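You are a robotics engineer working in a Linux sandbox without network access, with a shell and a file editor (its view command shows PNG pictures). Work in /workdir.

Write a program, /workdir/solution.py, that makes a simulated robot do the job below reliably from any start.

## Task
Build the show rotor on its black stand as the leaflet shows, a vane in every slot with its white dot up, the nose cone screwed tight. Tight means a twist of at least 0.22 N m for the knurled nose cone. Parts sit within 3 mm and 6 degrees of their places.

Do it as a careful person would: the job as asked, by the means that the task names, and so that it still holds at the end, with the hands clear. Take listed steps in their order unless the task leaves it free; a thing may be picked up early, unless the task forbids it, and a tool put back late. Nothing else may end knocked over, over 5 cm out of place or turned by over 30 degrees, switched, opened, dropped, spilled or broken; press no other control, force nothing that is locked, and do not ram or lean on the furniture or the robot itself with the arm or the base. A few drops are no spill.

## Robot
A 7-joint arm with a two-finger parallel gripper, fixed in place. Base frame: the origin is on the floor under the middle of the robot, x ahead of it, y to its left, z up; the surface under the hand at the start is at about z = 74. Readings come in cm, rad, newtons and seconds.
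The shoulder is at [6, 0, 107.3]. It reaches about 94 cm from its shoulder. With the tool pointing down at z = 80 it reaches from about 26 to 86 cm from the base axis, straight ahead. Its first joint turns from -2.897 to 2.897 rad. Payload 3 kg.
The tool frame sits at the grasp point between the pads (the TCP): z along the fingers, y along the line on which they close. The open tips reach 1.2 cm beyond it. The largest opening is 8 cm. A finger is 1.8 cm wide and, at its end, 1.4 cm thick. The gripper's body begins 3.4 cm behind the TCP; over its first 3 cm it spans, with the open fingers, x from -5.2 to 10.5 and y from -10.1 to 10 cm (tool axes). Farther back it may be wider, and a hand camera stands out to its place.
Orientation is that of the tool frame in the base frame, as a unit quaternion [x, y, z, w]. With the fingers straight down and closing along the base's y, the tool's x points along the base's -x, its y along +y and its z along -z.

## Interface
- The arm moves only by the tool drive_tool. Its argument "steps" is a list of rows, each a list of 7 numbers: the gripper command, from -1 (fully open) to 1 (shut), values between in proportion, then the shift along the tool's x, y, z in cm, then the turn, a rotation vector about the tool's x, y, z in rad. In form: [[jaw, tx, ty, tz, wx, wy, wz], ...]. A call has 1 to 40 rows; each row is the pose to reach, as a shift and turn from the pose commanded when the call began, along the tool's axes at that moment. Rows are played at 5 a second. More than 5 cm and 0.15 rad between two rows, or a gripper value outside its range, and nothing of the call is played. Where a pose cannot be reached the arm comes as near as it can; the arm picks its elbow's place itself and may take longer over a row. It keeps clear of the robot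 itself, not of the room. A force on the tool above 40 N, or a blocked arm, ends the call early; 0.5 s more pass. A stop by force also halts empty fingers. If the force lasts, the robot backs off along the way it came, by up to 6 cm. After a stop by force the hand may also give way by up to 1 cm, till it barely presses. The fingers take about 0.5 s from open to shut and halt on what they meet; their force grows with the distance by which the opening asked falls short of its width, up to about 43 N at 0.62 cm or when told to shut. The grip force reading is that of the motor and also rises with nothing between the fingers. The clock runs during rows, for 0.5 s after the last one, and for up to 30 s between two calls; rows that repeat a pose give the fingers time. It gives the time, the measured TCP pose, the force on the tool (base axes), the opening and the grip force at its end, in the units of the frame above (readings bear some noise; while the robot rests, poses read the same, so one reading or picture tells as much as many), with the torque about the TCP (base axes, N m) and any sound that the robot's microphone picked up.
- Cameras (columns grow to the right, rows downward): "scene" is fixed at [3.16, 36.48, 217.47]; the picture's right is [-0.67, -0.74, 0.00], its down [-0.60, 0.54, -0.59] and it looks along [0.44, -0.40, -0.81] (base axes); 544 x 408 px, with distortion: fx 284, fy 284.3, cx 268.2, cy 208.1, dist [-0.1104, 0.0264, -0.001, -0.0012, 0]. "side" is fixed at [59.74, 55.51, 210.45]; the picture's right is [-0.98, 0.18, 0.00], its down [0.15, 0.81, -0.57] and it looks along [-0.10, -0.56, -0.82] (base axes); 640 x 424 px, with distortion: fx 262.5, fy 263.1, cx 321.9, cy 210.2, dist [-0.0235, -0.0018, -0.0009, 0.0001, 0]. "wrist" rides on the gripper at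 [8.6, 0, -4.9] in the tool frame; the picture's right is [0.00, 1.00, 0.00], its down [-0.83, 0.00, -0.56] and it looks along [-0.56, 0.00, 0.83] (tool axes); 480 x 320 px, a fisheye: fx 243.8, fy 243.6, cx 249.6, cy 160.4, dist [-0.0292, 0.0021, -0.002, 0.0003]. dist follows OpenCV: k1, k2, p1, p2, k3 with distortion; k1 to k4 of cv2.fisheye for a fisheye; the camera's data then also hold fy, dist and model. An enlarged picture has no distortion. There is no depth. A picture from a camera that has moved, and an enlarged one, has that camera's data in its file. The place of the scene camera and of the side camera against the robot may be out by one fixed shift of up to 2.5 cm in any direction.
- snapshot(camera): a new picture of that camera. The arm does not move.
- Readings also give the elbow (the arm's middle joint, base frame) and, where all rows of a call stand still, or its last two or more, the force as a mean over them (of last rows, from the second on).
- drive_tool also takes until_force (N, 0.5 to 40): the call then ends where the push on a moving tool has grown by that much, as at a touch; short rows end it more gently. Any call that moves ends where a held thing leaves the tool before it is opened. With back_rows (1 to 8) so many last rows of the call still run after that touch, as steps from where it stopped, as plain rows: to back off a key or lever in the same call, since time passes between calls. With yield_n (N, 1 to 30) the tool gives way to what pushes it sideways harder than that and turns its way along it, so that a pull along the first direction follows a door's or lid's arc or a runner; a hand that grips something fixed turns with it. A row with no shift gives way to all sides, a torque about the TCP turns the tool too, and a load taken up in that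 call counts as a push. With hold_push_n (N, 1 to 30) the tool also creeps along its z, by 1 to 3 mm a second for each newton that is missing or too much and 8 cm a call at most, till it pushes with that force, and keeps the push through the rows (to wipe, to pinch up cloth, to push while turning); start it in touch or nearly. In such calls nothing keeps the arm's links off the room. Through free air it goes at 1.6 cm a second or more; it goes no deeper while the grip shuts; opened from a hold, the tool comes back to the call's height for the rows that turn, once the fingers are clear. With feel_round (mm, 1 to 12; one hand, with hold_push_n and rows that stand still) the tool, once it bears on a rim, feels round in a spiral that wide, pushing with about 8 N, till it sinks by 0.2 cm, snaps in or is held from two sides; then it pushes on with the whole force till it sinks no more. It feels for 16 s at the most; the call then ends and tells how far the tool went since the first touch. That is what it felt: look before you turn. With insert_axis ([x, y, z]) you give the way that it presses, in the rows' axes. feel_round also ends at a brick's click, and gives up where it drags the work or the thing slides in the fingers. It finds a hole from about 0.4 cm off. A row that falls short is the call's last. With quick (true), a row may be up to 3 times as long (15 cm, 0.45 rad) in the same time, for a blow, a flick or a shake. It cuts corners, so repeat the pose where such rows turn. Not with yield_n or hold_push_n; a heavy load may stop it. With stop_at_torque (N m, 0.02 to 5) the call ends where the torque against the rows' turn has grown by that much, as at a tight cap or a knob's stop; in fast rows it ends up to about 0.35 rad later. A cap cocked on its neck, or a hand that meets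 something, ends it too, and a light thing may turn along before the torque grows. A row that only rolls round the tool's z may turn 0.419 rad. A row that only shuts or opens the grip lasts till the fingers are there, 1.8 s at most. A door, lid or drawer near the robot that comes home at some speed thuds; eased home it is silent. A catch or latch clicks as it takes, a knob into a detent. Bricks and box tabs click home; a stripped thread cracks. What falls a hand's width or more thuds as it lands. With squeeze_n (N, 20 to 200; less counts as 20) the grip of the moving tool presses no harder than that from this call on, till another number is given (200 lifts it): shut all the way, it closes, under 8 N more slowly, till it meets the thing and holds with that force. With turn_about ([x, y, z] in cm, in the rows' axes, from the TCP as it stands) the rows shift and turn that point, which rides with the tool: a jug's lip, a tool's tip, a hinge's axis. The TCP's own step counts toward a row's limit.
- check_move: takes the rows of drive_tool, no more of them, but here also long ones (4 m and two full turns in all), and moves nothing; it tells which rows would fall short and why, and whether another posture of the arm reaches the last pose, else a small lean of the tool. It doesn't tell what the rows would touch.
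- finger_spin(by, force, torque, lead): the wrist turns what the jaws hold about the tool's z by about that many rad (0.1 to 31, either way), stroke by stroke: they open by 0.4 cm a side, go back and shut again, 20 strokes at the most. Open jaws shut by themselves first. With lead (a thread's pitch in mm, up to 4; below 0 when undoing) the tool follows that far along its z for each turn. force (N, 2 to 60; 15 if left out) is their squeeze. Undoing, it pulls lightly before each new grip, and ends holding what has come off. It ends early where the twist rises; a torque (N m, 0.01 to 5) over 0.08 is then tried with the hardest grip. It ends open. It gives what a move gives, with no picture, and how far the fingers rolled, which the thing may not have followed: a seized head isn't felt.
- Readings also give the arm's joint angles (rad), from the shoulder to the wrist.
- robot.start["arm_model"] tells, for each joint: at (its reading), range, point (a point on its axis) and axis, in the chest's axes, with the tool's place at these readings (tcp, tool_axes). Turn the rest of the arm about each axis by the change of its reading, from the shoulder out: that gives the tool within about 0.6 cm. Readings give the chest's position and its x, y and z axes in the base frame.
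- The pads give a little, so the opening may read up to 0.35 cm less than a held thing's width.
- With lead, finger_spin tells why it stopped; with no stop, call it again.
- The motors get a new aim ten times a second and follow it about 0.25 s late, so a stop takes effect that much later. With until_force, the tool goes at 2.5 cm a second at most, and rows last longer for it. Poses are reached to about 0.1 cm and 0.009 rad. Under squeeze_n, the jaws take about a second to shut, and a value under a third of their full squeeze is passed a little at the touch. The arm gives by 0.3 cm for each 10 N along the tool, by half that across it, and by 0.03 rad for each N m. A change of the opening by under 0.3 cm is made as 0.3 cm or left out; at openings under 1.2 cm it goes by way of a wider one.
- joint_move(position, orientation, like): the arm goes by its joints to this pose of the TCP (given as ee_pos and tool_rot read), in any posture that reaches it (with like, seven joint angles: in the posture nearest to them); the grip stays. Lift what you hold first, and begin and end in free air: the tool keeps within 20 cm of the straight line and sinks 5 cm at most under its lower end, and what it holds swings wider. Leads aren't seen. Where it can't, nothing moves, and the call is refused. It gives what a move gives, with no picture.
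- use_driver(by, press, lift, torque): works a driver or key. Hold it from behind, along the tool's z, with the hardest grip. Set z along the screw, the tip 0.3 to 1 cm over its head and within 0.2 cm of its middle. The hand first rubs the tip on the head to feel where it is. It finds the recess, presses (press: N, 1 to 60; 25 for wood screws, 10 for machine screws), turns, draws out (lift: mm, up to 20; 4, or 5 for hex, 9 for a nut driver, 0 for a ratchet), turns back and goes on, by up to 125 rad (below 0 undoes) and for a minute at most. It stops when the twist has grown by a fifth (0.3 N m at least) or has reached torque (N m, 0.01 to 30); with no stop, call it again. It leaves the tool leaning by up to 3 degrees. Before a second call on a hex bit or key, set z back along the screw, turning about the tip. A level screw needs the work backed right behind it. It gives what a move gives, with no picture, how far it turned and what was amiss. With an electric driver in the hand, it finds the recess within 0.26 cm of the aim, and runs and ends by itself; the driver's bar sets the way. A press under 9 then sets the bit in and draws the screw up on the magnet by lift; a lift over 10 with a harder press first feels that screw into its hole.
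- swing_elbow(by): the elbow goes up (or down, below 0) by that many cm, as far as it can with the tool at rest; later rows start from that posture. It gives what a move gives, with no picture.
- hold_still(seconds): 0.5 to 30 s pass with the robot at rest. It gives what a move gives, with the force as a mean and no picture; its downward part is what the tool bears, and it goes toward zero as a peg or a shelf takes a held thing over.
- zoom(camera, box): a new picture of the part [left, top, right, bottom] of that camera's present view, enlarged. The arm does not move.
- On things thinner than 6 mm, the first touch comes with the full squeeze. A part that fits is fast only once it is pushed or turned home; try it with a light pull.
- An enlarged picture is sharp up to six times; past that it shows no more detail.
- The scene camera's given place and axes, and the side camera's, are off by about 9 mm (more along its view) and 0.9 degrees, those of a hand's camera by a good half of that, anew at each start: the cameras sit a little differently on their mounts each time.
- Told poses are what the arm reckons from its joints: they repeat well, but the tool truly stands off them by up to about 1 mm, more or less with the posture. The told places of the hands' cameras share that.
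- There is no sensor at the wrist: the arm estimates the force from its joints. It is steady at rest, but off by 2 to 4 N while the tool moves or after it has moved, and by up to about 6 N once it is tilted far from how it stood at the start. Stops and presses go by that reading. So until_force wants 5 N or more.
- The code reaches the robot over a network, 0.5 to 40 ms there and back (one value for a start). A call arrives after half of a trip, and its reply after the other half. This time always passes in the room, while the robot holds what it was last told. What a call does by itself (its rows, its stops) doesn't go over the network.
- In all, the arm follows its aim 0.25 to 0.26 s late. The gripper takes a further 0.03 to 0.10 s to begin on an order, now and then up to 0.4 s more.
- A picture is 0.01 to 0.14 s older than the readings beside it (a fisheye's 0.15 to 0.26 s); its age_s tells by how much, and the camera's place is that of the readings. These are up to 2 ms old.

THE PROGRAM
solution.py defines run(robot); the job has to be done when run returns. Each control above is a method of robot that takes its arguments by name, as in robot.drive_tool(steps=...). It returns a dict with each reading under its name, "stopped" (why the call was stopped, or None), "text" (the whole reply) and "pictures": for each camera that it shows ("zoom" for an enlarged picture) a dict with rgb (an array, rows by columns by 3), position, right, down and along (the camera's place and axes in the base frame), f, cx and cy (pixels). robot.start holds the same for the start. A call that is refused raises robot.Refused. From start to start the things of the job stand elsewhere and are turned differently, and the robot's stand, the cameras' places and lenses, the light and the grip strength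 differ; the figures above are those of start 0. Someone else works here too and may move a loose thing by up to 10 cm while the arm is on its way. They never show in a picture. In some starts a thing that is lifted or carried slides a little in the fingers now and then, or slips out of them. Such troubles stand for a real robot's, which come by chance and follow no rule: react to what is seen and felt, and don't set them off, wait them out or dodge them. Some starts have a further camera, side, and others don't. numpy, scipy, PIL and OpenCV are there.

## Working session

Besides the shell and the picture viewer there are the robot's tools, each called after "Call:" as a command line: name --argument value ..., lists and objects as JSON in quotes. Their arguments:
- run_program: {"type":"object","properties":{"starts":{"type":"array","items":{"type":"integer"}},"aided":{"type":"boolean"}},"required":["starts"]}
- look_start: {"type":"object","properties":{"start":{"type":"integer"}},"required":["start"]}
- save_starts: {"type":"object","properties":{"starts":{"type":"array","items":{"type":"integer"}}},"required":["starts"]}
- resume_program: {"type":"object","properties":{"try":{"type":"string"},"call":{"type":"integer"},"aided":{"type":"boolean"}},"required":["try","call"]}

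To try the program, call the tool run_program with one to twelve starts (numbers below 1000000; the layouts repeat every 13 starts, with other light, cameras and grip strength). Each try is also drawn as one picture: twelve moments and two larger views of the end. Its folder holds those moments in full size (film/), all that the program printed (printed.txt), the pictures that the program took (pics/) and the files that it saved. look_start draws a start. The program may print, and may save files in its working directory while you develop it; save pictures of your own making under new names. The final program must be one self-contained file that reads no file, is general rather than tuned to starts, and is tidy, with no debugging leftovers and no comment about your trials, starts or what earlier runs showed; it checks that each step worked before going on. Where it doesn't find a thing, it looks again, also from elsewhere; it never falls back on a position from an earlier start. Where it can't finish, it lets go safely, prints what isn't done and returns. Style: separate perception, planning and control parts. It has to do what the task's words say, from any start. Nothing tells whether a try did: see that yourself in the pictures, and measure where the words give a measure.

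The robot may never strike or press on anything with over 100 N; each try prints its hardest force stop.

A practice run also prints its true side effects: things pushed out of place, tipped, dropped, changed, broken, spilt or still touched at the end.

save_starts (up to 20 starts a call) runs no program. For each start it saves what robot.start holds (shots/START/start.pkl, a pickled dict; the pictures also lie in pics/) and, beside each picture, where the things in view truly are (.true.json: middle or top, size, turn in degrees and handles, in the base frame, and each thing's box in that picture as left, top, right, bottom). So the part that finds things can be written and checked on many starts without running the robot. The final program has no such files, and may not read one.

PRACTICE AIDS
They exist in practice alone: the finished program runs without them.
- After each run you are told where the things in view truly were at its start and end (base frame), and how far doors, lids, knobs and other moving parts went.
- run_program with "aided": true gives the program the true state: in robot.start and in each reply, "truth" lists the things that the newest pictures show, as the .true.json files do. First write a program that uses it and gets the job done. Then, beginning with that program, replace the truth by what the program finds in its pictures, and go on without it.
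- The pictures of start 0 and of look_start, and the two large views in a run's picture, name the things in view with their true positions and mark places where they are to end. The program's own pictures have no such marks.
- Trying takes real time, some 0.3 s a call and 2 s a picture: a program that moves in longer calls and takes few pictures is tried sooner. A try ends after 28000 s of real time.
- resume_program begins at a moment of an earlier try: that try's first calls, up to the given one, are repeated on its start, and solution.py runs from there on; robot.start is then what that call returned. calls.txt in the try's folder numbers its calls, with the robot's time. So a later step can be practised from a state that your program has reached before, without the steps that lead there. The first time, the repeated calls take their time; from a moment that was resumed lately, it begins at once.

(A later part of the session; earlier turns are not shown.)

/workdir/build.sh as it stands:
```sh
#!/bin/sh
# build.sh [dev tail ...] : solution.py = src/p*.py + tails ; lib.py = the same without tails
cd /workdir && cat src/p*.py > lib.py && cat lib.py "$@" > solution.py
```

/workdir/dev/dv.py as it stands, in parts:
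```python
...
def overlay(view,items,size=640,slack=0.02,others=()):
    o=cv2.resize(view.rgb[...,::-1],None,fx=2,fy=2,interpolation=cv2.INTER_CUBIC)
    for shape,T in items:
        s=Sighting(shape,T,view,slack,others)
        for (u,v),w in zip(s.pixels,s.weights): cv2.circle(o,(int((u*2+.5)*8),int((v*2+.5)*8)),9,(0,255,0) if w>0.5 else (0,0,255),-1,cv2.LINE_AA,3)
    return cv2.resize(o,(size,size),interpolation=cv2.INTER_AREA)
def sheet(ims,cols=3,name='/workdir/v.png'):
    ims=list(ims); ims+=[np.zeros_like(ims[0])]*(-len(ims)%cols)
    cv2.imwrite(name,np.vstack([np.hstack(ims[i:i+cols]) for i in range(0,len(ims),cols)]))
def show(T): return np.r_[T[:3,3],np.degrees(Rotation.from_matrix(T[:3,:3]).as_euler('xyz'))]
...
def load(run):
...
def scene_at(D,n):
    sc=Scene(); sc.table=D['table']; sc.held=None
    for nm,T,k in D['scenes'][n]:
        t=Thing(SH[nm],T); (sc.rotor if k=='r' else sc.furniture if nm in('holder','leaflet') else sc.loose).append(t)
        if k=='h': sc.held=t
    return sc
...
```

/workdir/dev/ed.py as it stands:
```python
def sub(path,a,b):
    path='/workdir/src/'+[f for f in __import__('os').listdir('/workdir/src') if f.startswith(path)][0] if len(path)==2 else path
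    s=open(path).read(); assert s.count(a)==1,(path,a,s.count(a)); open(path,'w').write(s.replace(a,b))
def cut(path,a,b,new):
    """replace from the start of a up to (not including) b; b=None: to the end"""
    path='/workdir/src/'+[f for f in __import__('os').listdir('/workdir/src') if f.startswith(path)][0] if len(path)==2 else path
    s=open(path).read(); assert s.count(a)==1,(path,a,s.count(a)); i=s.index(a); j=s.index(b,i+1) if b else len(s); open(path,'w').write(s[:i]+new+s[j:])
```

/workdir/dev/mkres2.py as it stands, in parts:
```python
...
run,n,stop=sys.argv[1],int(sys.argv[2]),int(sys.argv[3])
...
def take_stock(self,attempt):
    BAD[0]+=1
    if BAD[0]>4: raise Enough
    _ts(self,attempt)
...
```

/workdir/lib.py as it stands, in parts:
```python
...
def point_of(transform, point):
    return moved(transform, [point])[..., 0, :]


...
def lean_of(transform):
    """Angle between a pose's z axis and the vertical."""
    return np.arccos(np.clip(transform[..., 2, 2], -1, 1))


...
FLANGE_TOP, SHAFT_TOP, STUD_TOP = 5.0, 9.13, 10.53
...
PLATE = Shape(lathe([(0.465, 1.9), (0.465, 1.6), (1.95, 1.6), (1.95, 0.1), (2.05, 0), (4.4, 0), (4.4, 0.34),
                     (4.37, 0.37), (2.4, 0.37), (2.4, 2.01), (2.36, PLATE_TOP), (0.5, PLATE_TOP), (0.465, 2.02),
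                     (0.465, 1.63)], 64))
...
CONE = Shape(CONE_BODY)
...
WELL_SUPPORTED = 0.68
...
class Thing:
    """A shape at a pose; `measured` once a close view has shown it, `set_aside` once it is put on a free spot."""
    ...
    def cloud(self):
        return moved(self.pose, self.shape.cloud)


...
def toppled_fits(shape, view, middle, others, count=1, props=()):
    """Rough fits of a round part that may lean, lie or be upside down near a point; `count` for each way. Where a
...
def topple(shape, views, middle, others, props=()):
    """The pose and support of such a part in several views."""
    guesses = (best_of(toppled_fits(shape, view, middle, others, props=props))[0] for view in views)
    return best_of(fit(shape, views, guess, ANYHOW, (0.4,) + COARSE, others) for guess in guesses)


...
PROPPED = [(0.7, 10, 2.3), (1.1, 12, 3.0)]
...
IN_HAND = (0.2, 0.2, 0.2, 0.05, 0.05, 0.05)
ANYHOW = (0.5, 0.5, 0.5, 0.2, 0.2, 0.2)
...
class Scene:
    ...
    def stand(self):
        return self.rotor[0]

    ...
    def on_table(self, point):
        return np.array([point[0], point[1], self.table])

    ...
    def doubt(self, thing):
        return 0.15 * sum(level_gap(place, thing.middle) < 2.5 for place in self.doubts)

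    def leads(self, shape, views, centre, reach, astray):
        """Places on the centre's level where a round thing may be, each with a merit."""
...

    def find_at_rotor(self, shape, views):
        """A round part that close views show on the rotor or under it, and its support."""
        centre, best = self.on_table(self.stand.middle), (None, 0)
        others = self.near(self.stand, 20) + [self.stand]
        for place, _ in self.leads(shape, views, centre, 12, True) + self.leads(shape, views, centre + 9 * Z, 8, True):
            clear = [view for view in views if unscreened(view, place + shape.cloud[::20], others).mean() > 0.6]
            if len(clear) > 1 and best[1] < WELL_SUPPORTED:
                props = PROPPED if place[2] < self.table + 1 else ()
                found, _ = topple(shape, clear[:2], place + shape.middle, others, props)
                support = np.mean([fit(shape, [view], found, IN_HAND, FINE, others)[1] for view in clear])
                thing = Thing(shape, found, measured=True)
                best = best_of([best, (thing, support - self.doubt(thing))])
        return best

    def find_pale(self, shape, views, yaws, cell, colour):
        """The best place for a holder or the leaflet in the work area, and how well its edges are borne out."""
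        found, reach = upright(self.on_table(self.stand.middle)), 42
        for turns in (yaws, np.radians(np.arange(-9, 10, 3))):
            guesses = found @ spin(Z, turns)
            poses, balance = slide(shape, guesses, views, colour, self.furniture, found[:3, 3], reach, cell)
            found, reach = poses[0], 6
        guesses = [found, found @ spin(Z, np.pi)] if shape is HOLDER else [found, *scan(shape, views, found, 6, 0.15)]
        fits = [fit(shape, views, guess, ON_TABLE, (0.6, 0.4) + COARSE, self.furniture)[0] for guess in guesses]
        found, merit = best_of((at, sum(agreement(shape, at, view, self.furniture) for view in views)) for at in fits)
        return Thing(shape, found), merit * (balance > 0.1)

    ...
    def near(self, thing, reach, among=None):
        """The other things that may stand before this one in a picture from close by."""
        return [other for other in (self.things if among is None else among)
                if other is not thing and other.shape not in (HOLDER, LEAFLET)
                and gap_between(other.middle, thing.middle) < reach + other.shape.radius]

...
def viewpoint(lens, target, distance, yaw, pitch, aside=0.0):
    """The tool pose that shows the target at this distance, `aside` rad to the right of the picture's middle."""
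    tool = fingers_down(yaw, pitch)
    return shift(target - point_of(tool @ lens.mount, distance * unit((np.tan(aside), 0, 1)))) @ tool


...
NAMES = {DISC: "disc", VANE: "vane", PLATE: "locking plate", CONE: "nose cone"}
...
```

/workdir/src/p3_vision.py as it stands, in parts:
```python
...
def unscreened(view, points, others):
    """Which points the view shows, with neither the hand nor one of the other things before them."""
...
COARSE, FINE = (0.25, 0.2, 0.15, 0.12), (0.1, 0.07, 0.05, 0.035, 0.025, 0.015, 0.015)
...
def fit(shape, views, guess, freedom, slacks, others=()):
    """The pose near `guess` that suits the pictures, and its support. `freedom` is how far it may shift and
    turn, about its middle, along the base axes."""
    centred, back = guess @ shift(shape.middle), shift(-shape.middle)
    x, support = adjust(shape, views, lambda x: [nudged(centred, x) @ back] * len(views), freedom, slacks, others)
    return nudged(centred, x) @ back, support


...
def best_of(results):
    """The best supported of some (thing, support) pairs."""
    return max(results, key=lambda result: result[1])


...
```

```bash
cd /workdir/dev; cat > t68.py <<'EOF'
from dv import *
D,L=load('047_start59'); c=np.array([59.8,-12.3,78.4])
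close=[L[i] for i in range(1,6)]; sc=scene_at(D,22); sc.loose=[t for t in sc.loose if t.shape is not DISC]
others=sc.near(sc.stand,20)+[sc.stand]; t0=time.time()
centre=sc.on_table(sc.stand.middle)
for place,_ in sc.leads(DISC,close,centre,12,True):
    print(place,[round(unscreened(v,place+DISC.cloud[::20],others).mean(),2) for v in close])
best=None
for v in close:
    t0=time.time()
    f,s=best_of(toppled_fits(DISC,v,sc.on_table(c)+DISC.middle,others,props=PROPPED))
    f2,s2=fit(DISC,close,f,ANYHOW,(0.4,)+COARSE,others)
    sup=[round(fit(DISC,[w],f2,IN_HAND,FINE,others)[1],2) for w in close]
    print(v.no,show(f),round(s,2),'->',show(f2),round(s2,2),sup,'%.0fs'%(time.time()-t0),flush=True)
    if best is None or np.mean(sup)>best[1]: best=(f2,np.mean(sup))
print(point_of(best[0],DISC.middle)-c)
sheet([overlay(v,[(DISC,best[0])],size=480,others=others) for v in close])
EOF
time python3 t68.py; grep -n "def scan" -A32 ../src/p3_vision.py; grep -n "^def fit" -A40 ../src/p3_vision.py; grep -n "^def refit" -A14 ../src/p3_vision.py
```

```text
[ 62.529 -12.387  74.011] [np.float64(0.76), np.float64(0.45), np.float64(0.64), np.float64(0.78), np.float64(0.79)]
[ 69.429 -30.387  74.011] [np.float64(0.72), np.float64(0.64), np.float64(0.67), np.float64(0.92), np.float64(0.93)]
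[ 70.029 -11.187  74.011] [np.float64(1.0), np.float64(0.99), np.float64(0.63), np.float64(0.99), np.float64(0.97)]
[70.329 -7.287 74.011] [np.float64(0.77), np.float64(0.86), np.float64(0.7), np.float64(0.84), np.float64(0.71)]
[ 50.529 -12.087  74.011] [np.float64(0.73), np.float64(1.0), np.float64(0.61), np.float64(0.56), np.float64(0.73)]
1 [ 60.205 -13.586  76.695 -37.172  -5.768  14.813] 0.79 -> [ 60.335 -13.549  76.657 -37.451  -6.917  14.506] 0.69 [np.float64(0.69), np.float64(0.65), np.float64(0.58), np.float64(0.67), np.float64(0.67)] 4s
2 [ 60.339 -13.6    76.709 -32.652 -22.203  -7.295] 0.63 -> [ 60.352 -13.57   76.652 -32.101 -22.397  -7.754] 0.56 [np.float64(0.49), np.float64(0.59), np.float64(0.5), np.float64(0.47), np.float64(0.46)] 4s
3 [ 60.252 -13.47   76.594 -32.967 -22.862  -7.474] 0.65 -> [ 60.311 -13.538  76.645 -31.406 -22.821  -9.117] 0.56 [np.float64(0.49), np.float64(0.6), np.float64(0.53), np.float64(0.47), np.float64(0.45)] 4s
4 [ 60.141 -13.52   76.766 -37.193  -5.846  14.885] 0.8 -> [ 60.321 -13.55   76.663 -37.46   -6.823  14.537] 0.69 [np.float64(0.69), np.float64(0.65), np.float64(0.59), np.float64(0.67), np.float64(0.67)] 4s
5 [ 60.468 -13.578  76.665 -37.745  -5.037  13.573] 0.82 -> [ 60.368 -13.559  76.646 -37.625  -6.9    14.496] 0.68 [np.float64(0.69), np.float64(0.65), np.float64(0.55), np.float64(0.67), np.float64(0.68)] 4s
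[-0.004 -0.035 -0.042]
237:def scan(shape, views, guess, reach, turn=0.0, others=(), axes=np.eye(3), count=1):
238-    """The best few poses within `reach` along the first two axes, and `turn` about the third, from the guess."""
239-    step = reach / 6
240-    along, turns = np.linspace(-reach, reach, 13), int(turn * shape.radius / step / 1.5)
241-    x, y, yaw = spread(along, along, np.arange(-turns, turns + 1) * turn / max(turns, 1))
242-    twists = np.hstack([np.column_stack([x, y]) @ axes[:2], np.outer(yaw, axes[2])])
243-    poses = nudged(guess @ shift(shape.middle), twists) @ shift(-shape.middle)
244-    score = -1e-3 * np.sum(twists ** 2, axis=1)
245-    for view in views:
246-        score += agreements(shape, guess, poses, view, shape.radius / 9, 0.6 * step, others).sum(axis=1)
247-    peaks = np.flatnonzero(score == ndimage.maximum_filter(score.reshape(13, 13, -1), 3).ravel())
248-    return poses[peaks[np.argsort(-score[peaks])[:count]]]
249-
250-
251-def calibrate(lens, views, stand):
252-    """Corrects the camera's pose on the tool from views of the stand; gives the stand's pose and support."""
253-    freedom = np.array([0.5] * 3 + [0.02] * 3 + [1, 1, 0.3, 0.003, 0.003, 0.1])
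254-
255-    def apparent(x):
256-        return cameras @ inverse(cameras @ from_twist(x[:6])) @ nudged(stand, x[6:])
257-
258-    def misses(x):
259-        gaps = difference(apparent(x) @ shift(3 * Z), singly @ shift(3 * Z))
260-        return np.r_[x / freedom, (gaps / [0.05, 0.05, 0.05, 0.005, 0.005, 1]).ravel()]
261-
262-    cameras = np.array([view.camera for view in views])
263-    singly = np.array([fit(STAND, [view], *scan(STAND, [view], stand, 2), [1, 1, 1, 0.03, 0.03, 1e-3], COARSE + FINE)[0]
264-                       for view in views])
265-    x = least_squares(misses, np.zeros(12), loss="soft_l1").x
266-    for slacks in (FINE, FINE[2:], None):
267-        lens.mount, stand = lens.mount @ from_twist(x[:6]), nudged(stand, x[6:])
268-        cameras = np.array([view.camera for view in views])
269-        if slacks:
197:def fit(shape, views, guess, freedom, slacks, others=()):
198-    """The pose near `guess` that suits the pictures, and its support. `freedom` is how far it may shift and
199-    turn, about its middle, along the base axes."""
200-    centred, back = guess @ shift(shape.middle), shift(-shape.middle)
201-    x, support = adjust(shape, views, lambda x: [nudged(centred, x) @ back] * len(views), freedom, slacks, others)
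202-    return nudged(centred, x) @ back, support
203-
204-
205-def refit(shape, views, found, support, freedom, others=()):
206-    """Shakes a poorly supported fit out of a local best."""
207-    shakes = np.random.default_rng(0).normal(size=(12, 6)) * np.minimum(freedom, [0.25] * 3 + [0.1] * 3)
208-    for shake in shakes:
209-        if support > WELL_SUPPORTED:
210-            break
211-        guess = nudged(found @ shift(shape.middle), shake) @ shift(-shape.middle)
212-        found, support = best_of([(found, support), fit(shape, views, guess, freedom, COARSE[2:] + FINE, others)])
213-    return found, support
214-
215-
216-def best_of(results):
217-    """The best supported of some (thing, support) pairs."""
218-    return max(results, key=lambda result: result[1])
219-
220-
221-def agreements(shape, supposed, poses, view, gap, blur, others):
222-    """For poses near the supposed one, how well the picture's edges run along each of the shape's edge points."""
223-    points, normals = seen_edges(shape, supposed, view, gap, others)
224-    if not len(points):
225-        return np.zeros((len(poses), 0))
226-    trend = view.trend(blur / view.pixel_size(point_of(supposed, shape.middle)))
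227-    doubled = level(2 * heading(normals))[:, :2].astype(np.float32)
228-    return np.einsum("ijk,jk->ij", sample(trend, view.project_many(poses, points)[0]), doubled)
229-
230-
231-def agreement(shape, supposed, view, others):
232-    """How well the picture's edges run along those of the shape at this pose."""
233-    at_points = agreements(shape, supposed, supposed[None], view, shape.radius / 14, 0.08, others)
234-    return at_points.sum() / (at_points.size + 10)
235-
236-
237-def scan(shape, views, guess, reach, turn=0.0, others=(), axes=np.eye(3), count=1):
205:def refit(shape, views, found, support, freedom, others=()):
206-    """Shakes a poorly supported fit out of a local best."""
207-    shakes = np.random.default_rng(0).normal(size=(12, 6)) * np.minimum(freedom, [0.25] * 3 + [0.1] * 3)
208-    for shake in shakes:
209-        if support > WELL_SUPPORTED:
210-            break
211-        guess = nudged(found @ shift(shape.middle), shake) @ shift(-shape.middle)
212-        found, support = best_of([(found, support), fit(shape, views, guess, freedom, COARSE[2:] + FINE, others)])
213-    return found, support
214-
215-
216-def best_of(results):
217-    """The best supported of some (thing, support) pairs."""
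218-    return max(results, key=lambda result: result[1])
219-
real	0m20.921s
user	0m20.987s
sys	0m0.385s
```

View /workdir/v.png

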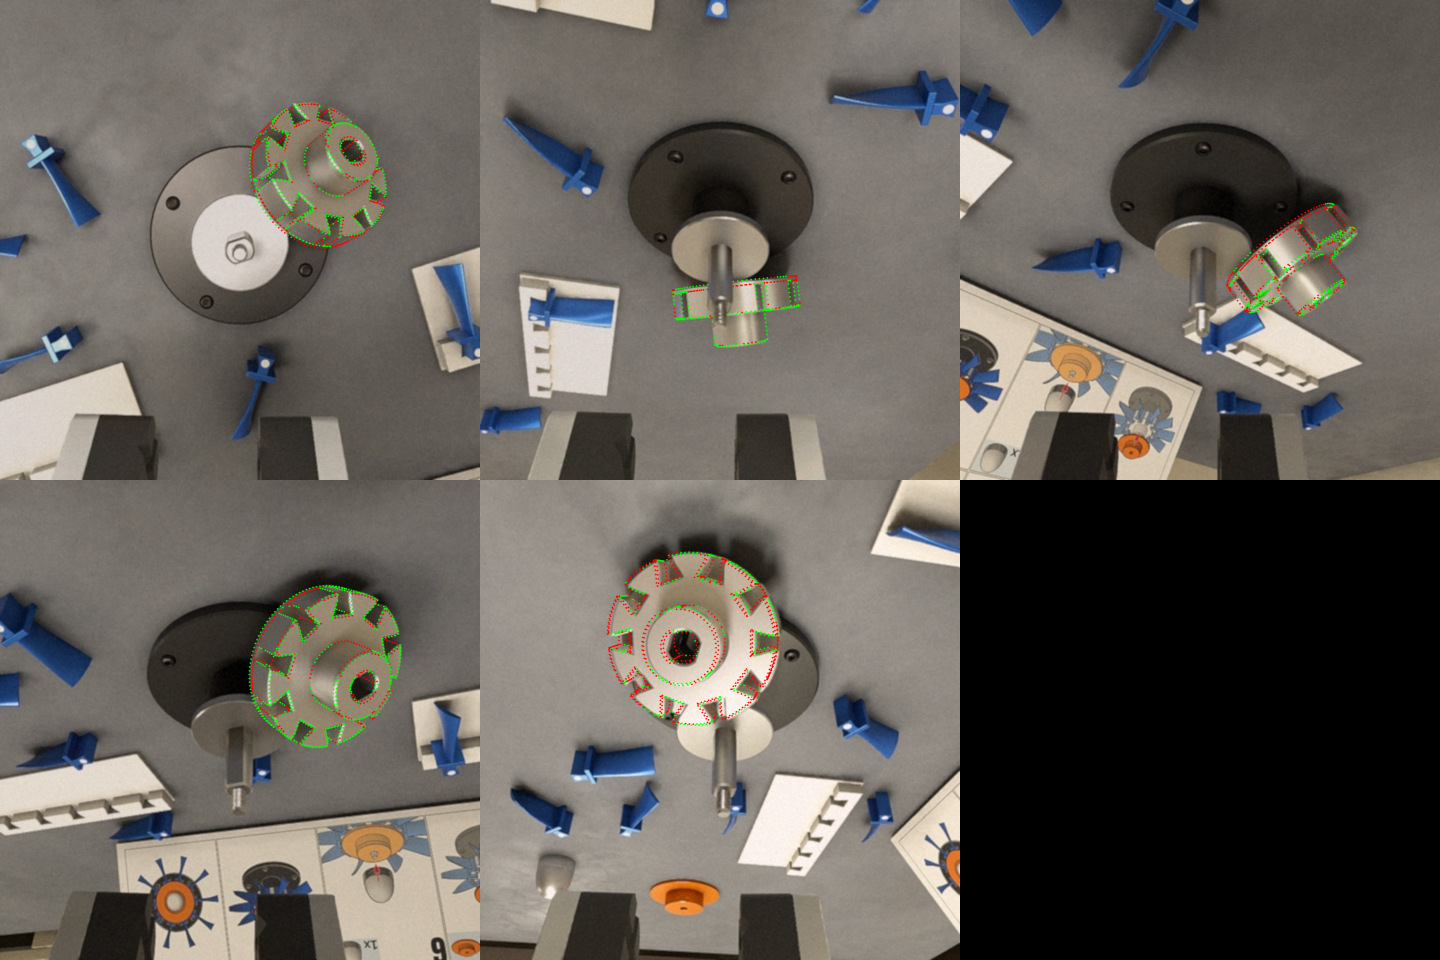

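```bash
cd /workdir; cp -r src src_bak_2135; PYTHONPATH=dev:$PYTHONPATH python3 - <<'EOF'
from ed import *
cut('p4','    def find_at_rotor(self','    def find_pale(self','''    def find_at_rotor(self, shape, views):
        """A round part that close views show on the rotor or under it, and its support. The best lead is followed
        once more, in all views, from where its fit has ended."""
        def follow(place, count):
            clear = [view for view in views if unscreened(view, place + shape.cloud[::20], others).mean() > 0.6]
            if len(clear) < 2 or best[1] > WELL_SUPPORTED:
                return best
            props = PROPPED if place[2] < self.table + 1 else ()
            found, _ = topple(shape, clear[:count], place + shape.middle, others, props)
            support = np.mean([fit(shape, [view], found, IN_HAND, FINE, others)[1] for view in clear])
            thing = Thing(shape, found, measured=True)
            return best_of([best, (thing, support - self.doubt(thing) / 3)])

        centre, best = self.on_table(self.stand.middle), (None, 0)
        others = self.near(self.stand, 20) + [self.stand]
        for lead, _ in self.leads(shape, views, centre, 12, True) + self.leads(shape, views, centre + 9 * Z, 8, True):
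            best = follow(lead, 2)
        if best[0] is None:
            return best
        lead = best[0].middle - shape.middle
        return follow(self.on_table(lead) if lead[2] < self.table + FLANGE_TOP else lead, len(views))

''')
EOF
./build.sh; grep -n "FLANGE_TOP *=\|FLANGE_TOP,.*=\|WELL_SUPPORTED *=" lib.py; grep -n "def find_pale" lib.py; cd dev; cat > t69.py <<'EOF'
from dv import *
import re
run=sys.argv[1]; D,L=load(run); c=np.array([59.8,-12.3,78.4]); txt=open(f'../runs/{run}/dev.txt').read()
ms=list(re.finditer(r'#(\d+) MOUNTED',txt)); sv=[int(x) for x in re.findall(r'survey #(\d+)',txt)]
for k in sys.argv[2:]:
    a=int(ms[int(k)][1])+1; close=[L[i] for i in range(a,a+6) if L[i].tool[2,3]<D['table']+37 and abs(L[i].tool[2,2]+np.cos(.05))>.003]
    sc=scene_at(D,min(x for x in sv if x>a)+1); sc.loose=[t for t in sc.loose if t.shape is not DISC]; t0=time.time()
    th,s=sc.find_at_rotor(DISC,close); print(run,a,len(close),'%.2f'%s,th.middle-c,np.degrees(lean_of(th.pose)).round(),'%.0fs'%(time.time()-t0),flush=True)
EOF
(timeout 280 python3 t69.py 047_start59 0 1 2 & timeout 280 python3 t69.py 046_start59 0 1 2; wait)
```

```text
246:FLANGE_TOP, SHAFT_TOP, STUD_TOP = 5.0, 9.13, 10.53
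498:WELL_SUPPORTED = 0.68
988:    def find_pale(self, shape, views, yaws, cell, colour):
047_start59 1 5 0.68 [ 0.05  -0.053 -0.087] 38.0 70s
046_start59 30 5 0.65 [-0.11  -0.013 -0.125] 38.0 72s
047_start59 26 6 0.68 [-0.014  0.009 -0.014] 37.0 9s
046_start59 52 6 0.68 [-0.023 -0.013  0.009] 37.0 75s
047_start59 50 6 0.69 [-0.009 -0.006 -0.004] 38.0 70s
046_start59 76 6 0.68 [-0.124 -0.141  0.073] 38.0 15s
```

```bash
cd /workdir/dev; sed -i 's/BAD\[0\]>4/BAD[0]>2/' mkres2.py; python3 mkres2.py 046_start59 29 2 >/dev/null; cat > t70.py <<'EOF'
from dv import *
import re,glob
for f in sorted(glob.glob('../runs/0[34]*/log.pkl'))[::-1]:
    run=f.split('/')[2]
    if 'start59' in run: continue
    txt=open(f'../runs/{run}/dev.txt').read()
    ms=[m for m in re.finditer(r'#(\d+) MOUNTED (\d+) NO.*\n(?:.*viewpoint.*\n)*.*survey #(\d+)',txt)]
    if not ms: continue
    D,L=load(run); m=ms[0]; a=int(m[1])+1
    if int(m[3])+1>=len(L): continue
    close=[L[i] for i in range(a,a+6) if D['log'][i]['tag']!='survey']
    if len(close)<4: continue
    sc=scene_at(D,int(m[3])+1)
    for sh in (PLATE,CONE):
        t=[x for x in sc.loose if x.shape is sh]
        if not t: continue
        keep=sc.loose; sc.loose=[x for x in keep if x.shape is not sh]; t0=time.time()
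        th,s=sc.find_at_rotor(sh,close); sc.loose=keep
        print(run,m[2],NAMES[sh],'%.2f'%s,th and (th.middle-sc.stand.middle).round(1),'really',(t[0].middle-sc.stand.middle).round(1),'%.0fs'%(time.time()-t0),flush=True)
EOF
(timeout 500 nice python3 t70.py > /tmp/t70.txt 2>&1 &)
```

```text
(no output)
```

Call:
resume_program --try "046_start59" --call 69

```text
start 59: the program ran to its end; ended at 236 s after 42 calls; force stops 0; side effects: none; picture: runs/048_start59/film.png
truly, at the start (base frame, cm): slotted rotor disc middle [55.6, -6.3, 76.1], turned -94.0 degrees; locking plate middle [63.6, -59.1, 75.0], turned 3.0 degrees; rotor vane middle [78.3, 16.4, 75.2], turned -161.0 degrees; rotor vane middle [84.5, 8.8, 75.2], turned 93.0 degrees; rotor vane middle [73.4, -21.5, 75.2], turned -33.0 degrees; rotor vane middle [53.2, -17.2, 75.2], turned -57.0 degrees; rotor vane middle [71.9, -6.2, 75.6], turned 180.0 degrees; rotor vane middle [55.1, -29.2, 75.2], turned 15.0 degrees; rotor vane middle [65.8, -35.2, 75.2], turned -85.0 degrees; rotor vane middle [48.4, -38.3, 75.2], turned 134.0 degrees; rotor vane middle [57.3, -36.4, 75.2], turned 71.0 degrees; rotor vane middle [79.1, -34.5, 75.2], turned -81.0 degrees; knurled nose cone middle [48.4, -52.3, 76.1], turned 145.0 degrees; vane holder middle [72.4, -39.0, 74.7], turned -90.0 degrees
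truly, at the end (base frame, cm): slotted rotor disc middle [62.5, -19.0, 81.1], turned -90.0 degrees; locking plate middle [63.6, -59.1, 75.0], turned 3.0 degrees; rotor vane middle [78.3, 16.4, 75.2], turned -161.0 degrees; rotor vane middle [84.5, 8.8, 75.2], turned 93.0 degrees; rotor vane middle [73.4, -21.5, 75.2], turned -33.0 degrees; rotor vane middle [41.6, -19.0, 75.2], turned -28.0 degrees; rotor vane middle [71.9, -6.2, 75.6], turned 180.0 degrees; rotor vane middle [55.1, -29.2, 75.2], turned 15.0 degrees; rotor vane middle [65.8, -35.2, 75.2], turned -85.0 degrees; rotor vane middle [48.4, -38.3, 75.2], turned 134.0 degrees; rotor vane middle [57.3, -36.4, 75.2], turned 71.0 degrees; rotor vane middle [79.1, -34.5, 75.2], turned -81.0 degrees; knurled nose cone middle [48.4, -52.3, 76.1], turned 145.0 degrees; vane holder middle [72.4, 1.0, 74.7], turned -90.0 degrees; vane holder middle [72.4, -39.0, 74.7], turned -90.0 degrees; show rotor leaflet middle [93.2, -18.8, 87.3], turned -93.0 degrees
Setback: the disc was not found.
ENOUGH
```

```bash
cd /workdir; cut -c1-200 runs/048_start59/dev.txt; cat /tmp/t70.txt
```

```text
[130] !! #-1 the disc was not found <advance advance mount fetch> 
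[134]  #0 MOUNTED 1 NO sup 0.17>0.17(13)
[152] !! #5 a viewpoint is out of reach <take_stock take_stock face_rotor travel> 
[160] survey #9 v(85,9) v(55,-29) v(58,-36) v(74,-22) v(78,17) v(79,-35) v(66,-35) v(72,-6) v(42,-19) v(48,-38) p(64,-59) d(60,-12) c(49,-52) l(94,-19) h(73,-39) h(73,1)
[195]  #10 inspect disc True 60.25 -13.50 76.75 -20.0 32.7 79.0 sup 0.66>0.68(54)
[219]  #11 grip 0.01 -0.01 3.60 0.2 -0.5 74.9 w 3.77 sup 0.71 z 9.69
[223]  #12 grip 0.01 -0.01 3.60 0.0 -0.5 75.0 w 3.77 sup 0.71 z 13.47
[224]  #13 grip 0.01 -0.01 3.60 0.0 -0.6 74.9 w 3.77 sup 0.70 z 11.40
[224]   lined up: base 0.20 corr [-0.06  0.05 -0.4  -0.   -0.    0.  ] q [-0.3  0.4  0.   2.  -0.   0.7 -0.1]
[230]  #14 grip 0.01 -0.02 3.60 -0.0 -0.7 74.9 w 3.77 sup 0.73 z 5.02
[233]  #15 MOUNTED 1 yes sup 0.75
046_start55 2 plate 0.45 [ 9.6 15.  -1.7] really [ -9.6 -19.3  -4.2] 60s
046_start55 2 cone 0.40 [12.5 13.  -3.1] really [ 18.4 -17.8  -3.2] 46s
044_start51 1 plate 0.45 [11.2 13.8 -1.7] really [-17.1 -25.6  -4.3] 100s
044_start51 1 cone 0.35 [12.9 12.1 -3.2] really [ 18.2 -27.9  -3.2] 40s
```

```bash
cd /workdir; pkill -f t70.py; ./build.sh; cp solution.py solution_049.py; awk 'length>120' solution.py | wc -l; python3 -c "import solution; print('ok')"; tail -5 solution.py; grep -n "open(\|pickle\|truth" solution.py
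```

```text
0
ok
        print(f"Gave up: {setback}. Not mounted: {', '.join(left) or 'nothing'}. The nose cone is not tight.")
    finally:
        with suppress(Setback):
            job.free_hand()
            job.arm.withdraw(shift(8 * Z) @ job.arm.aim)
```

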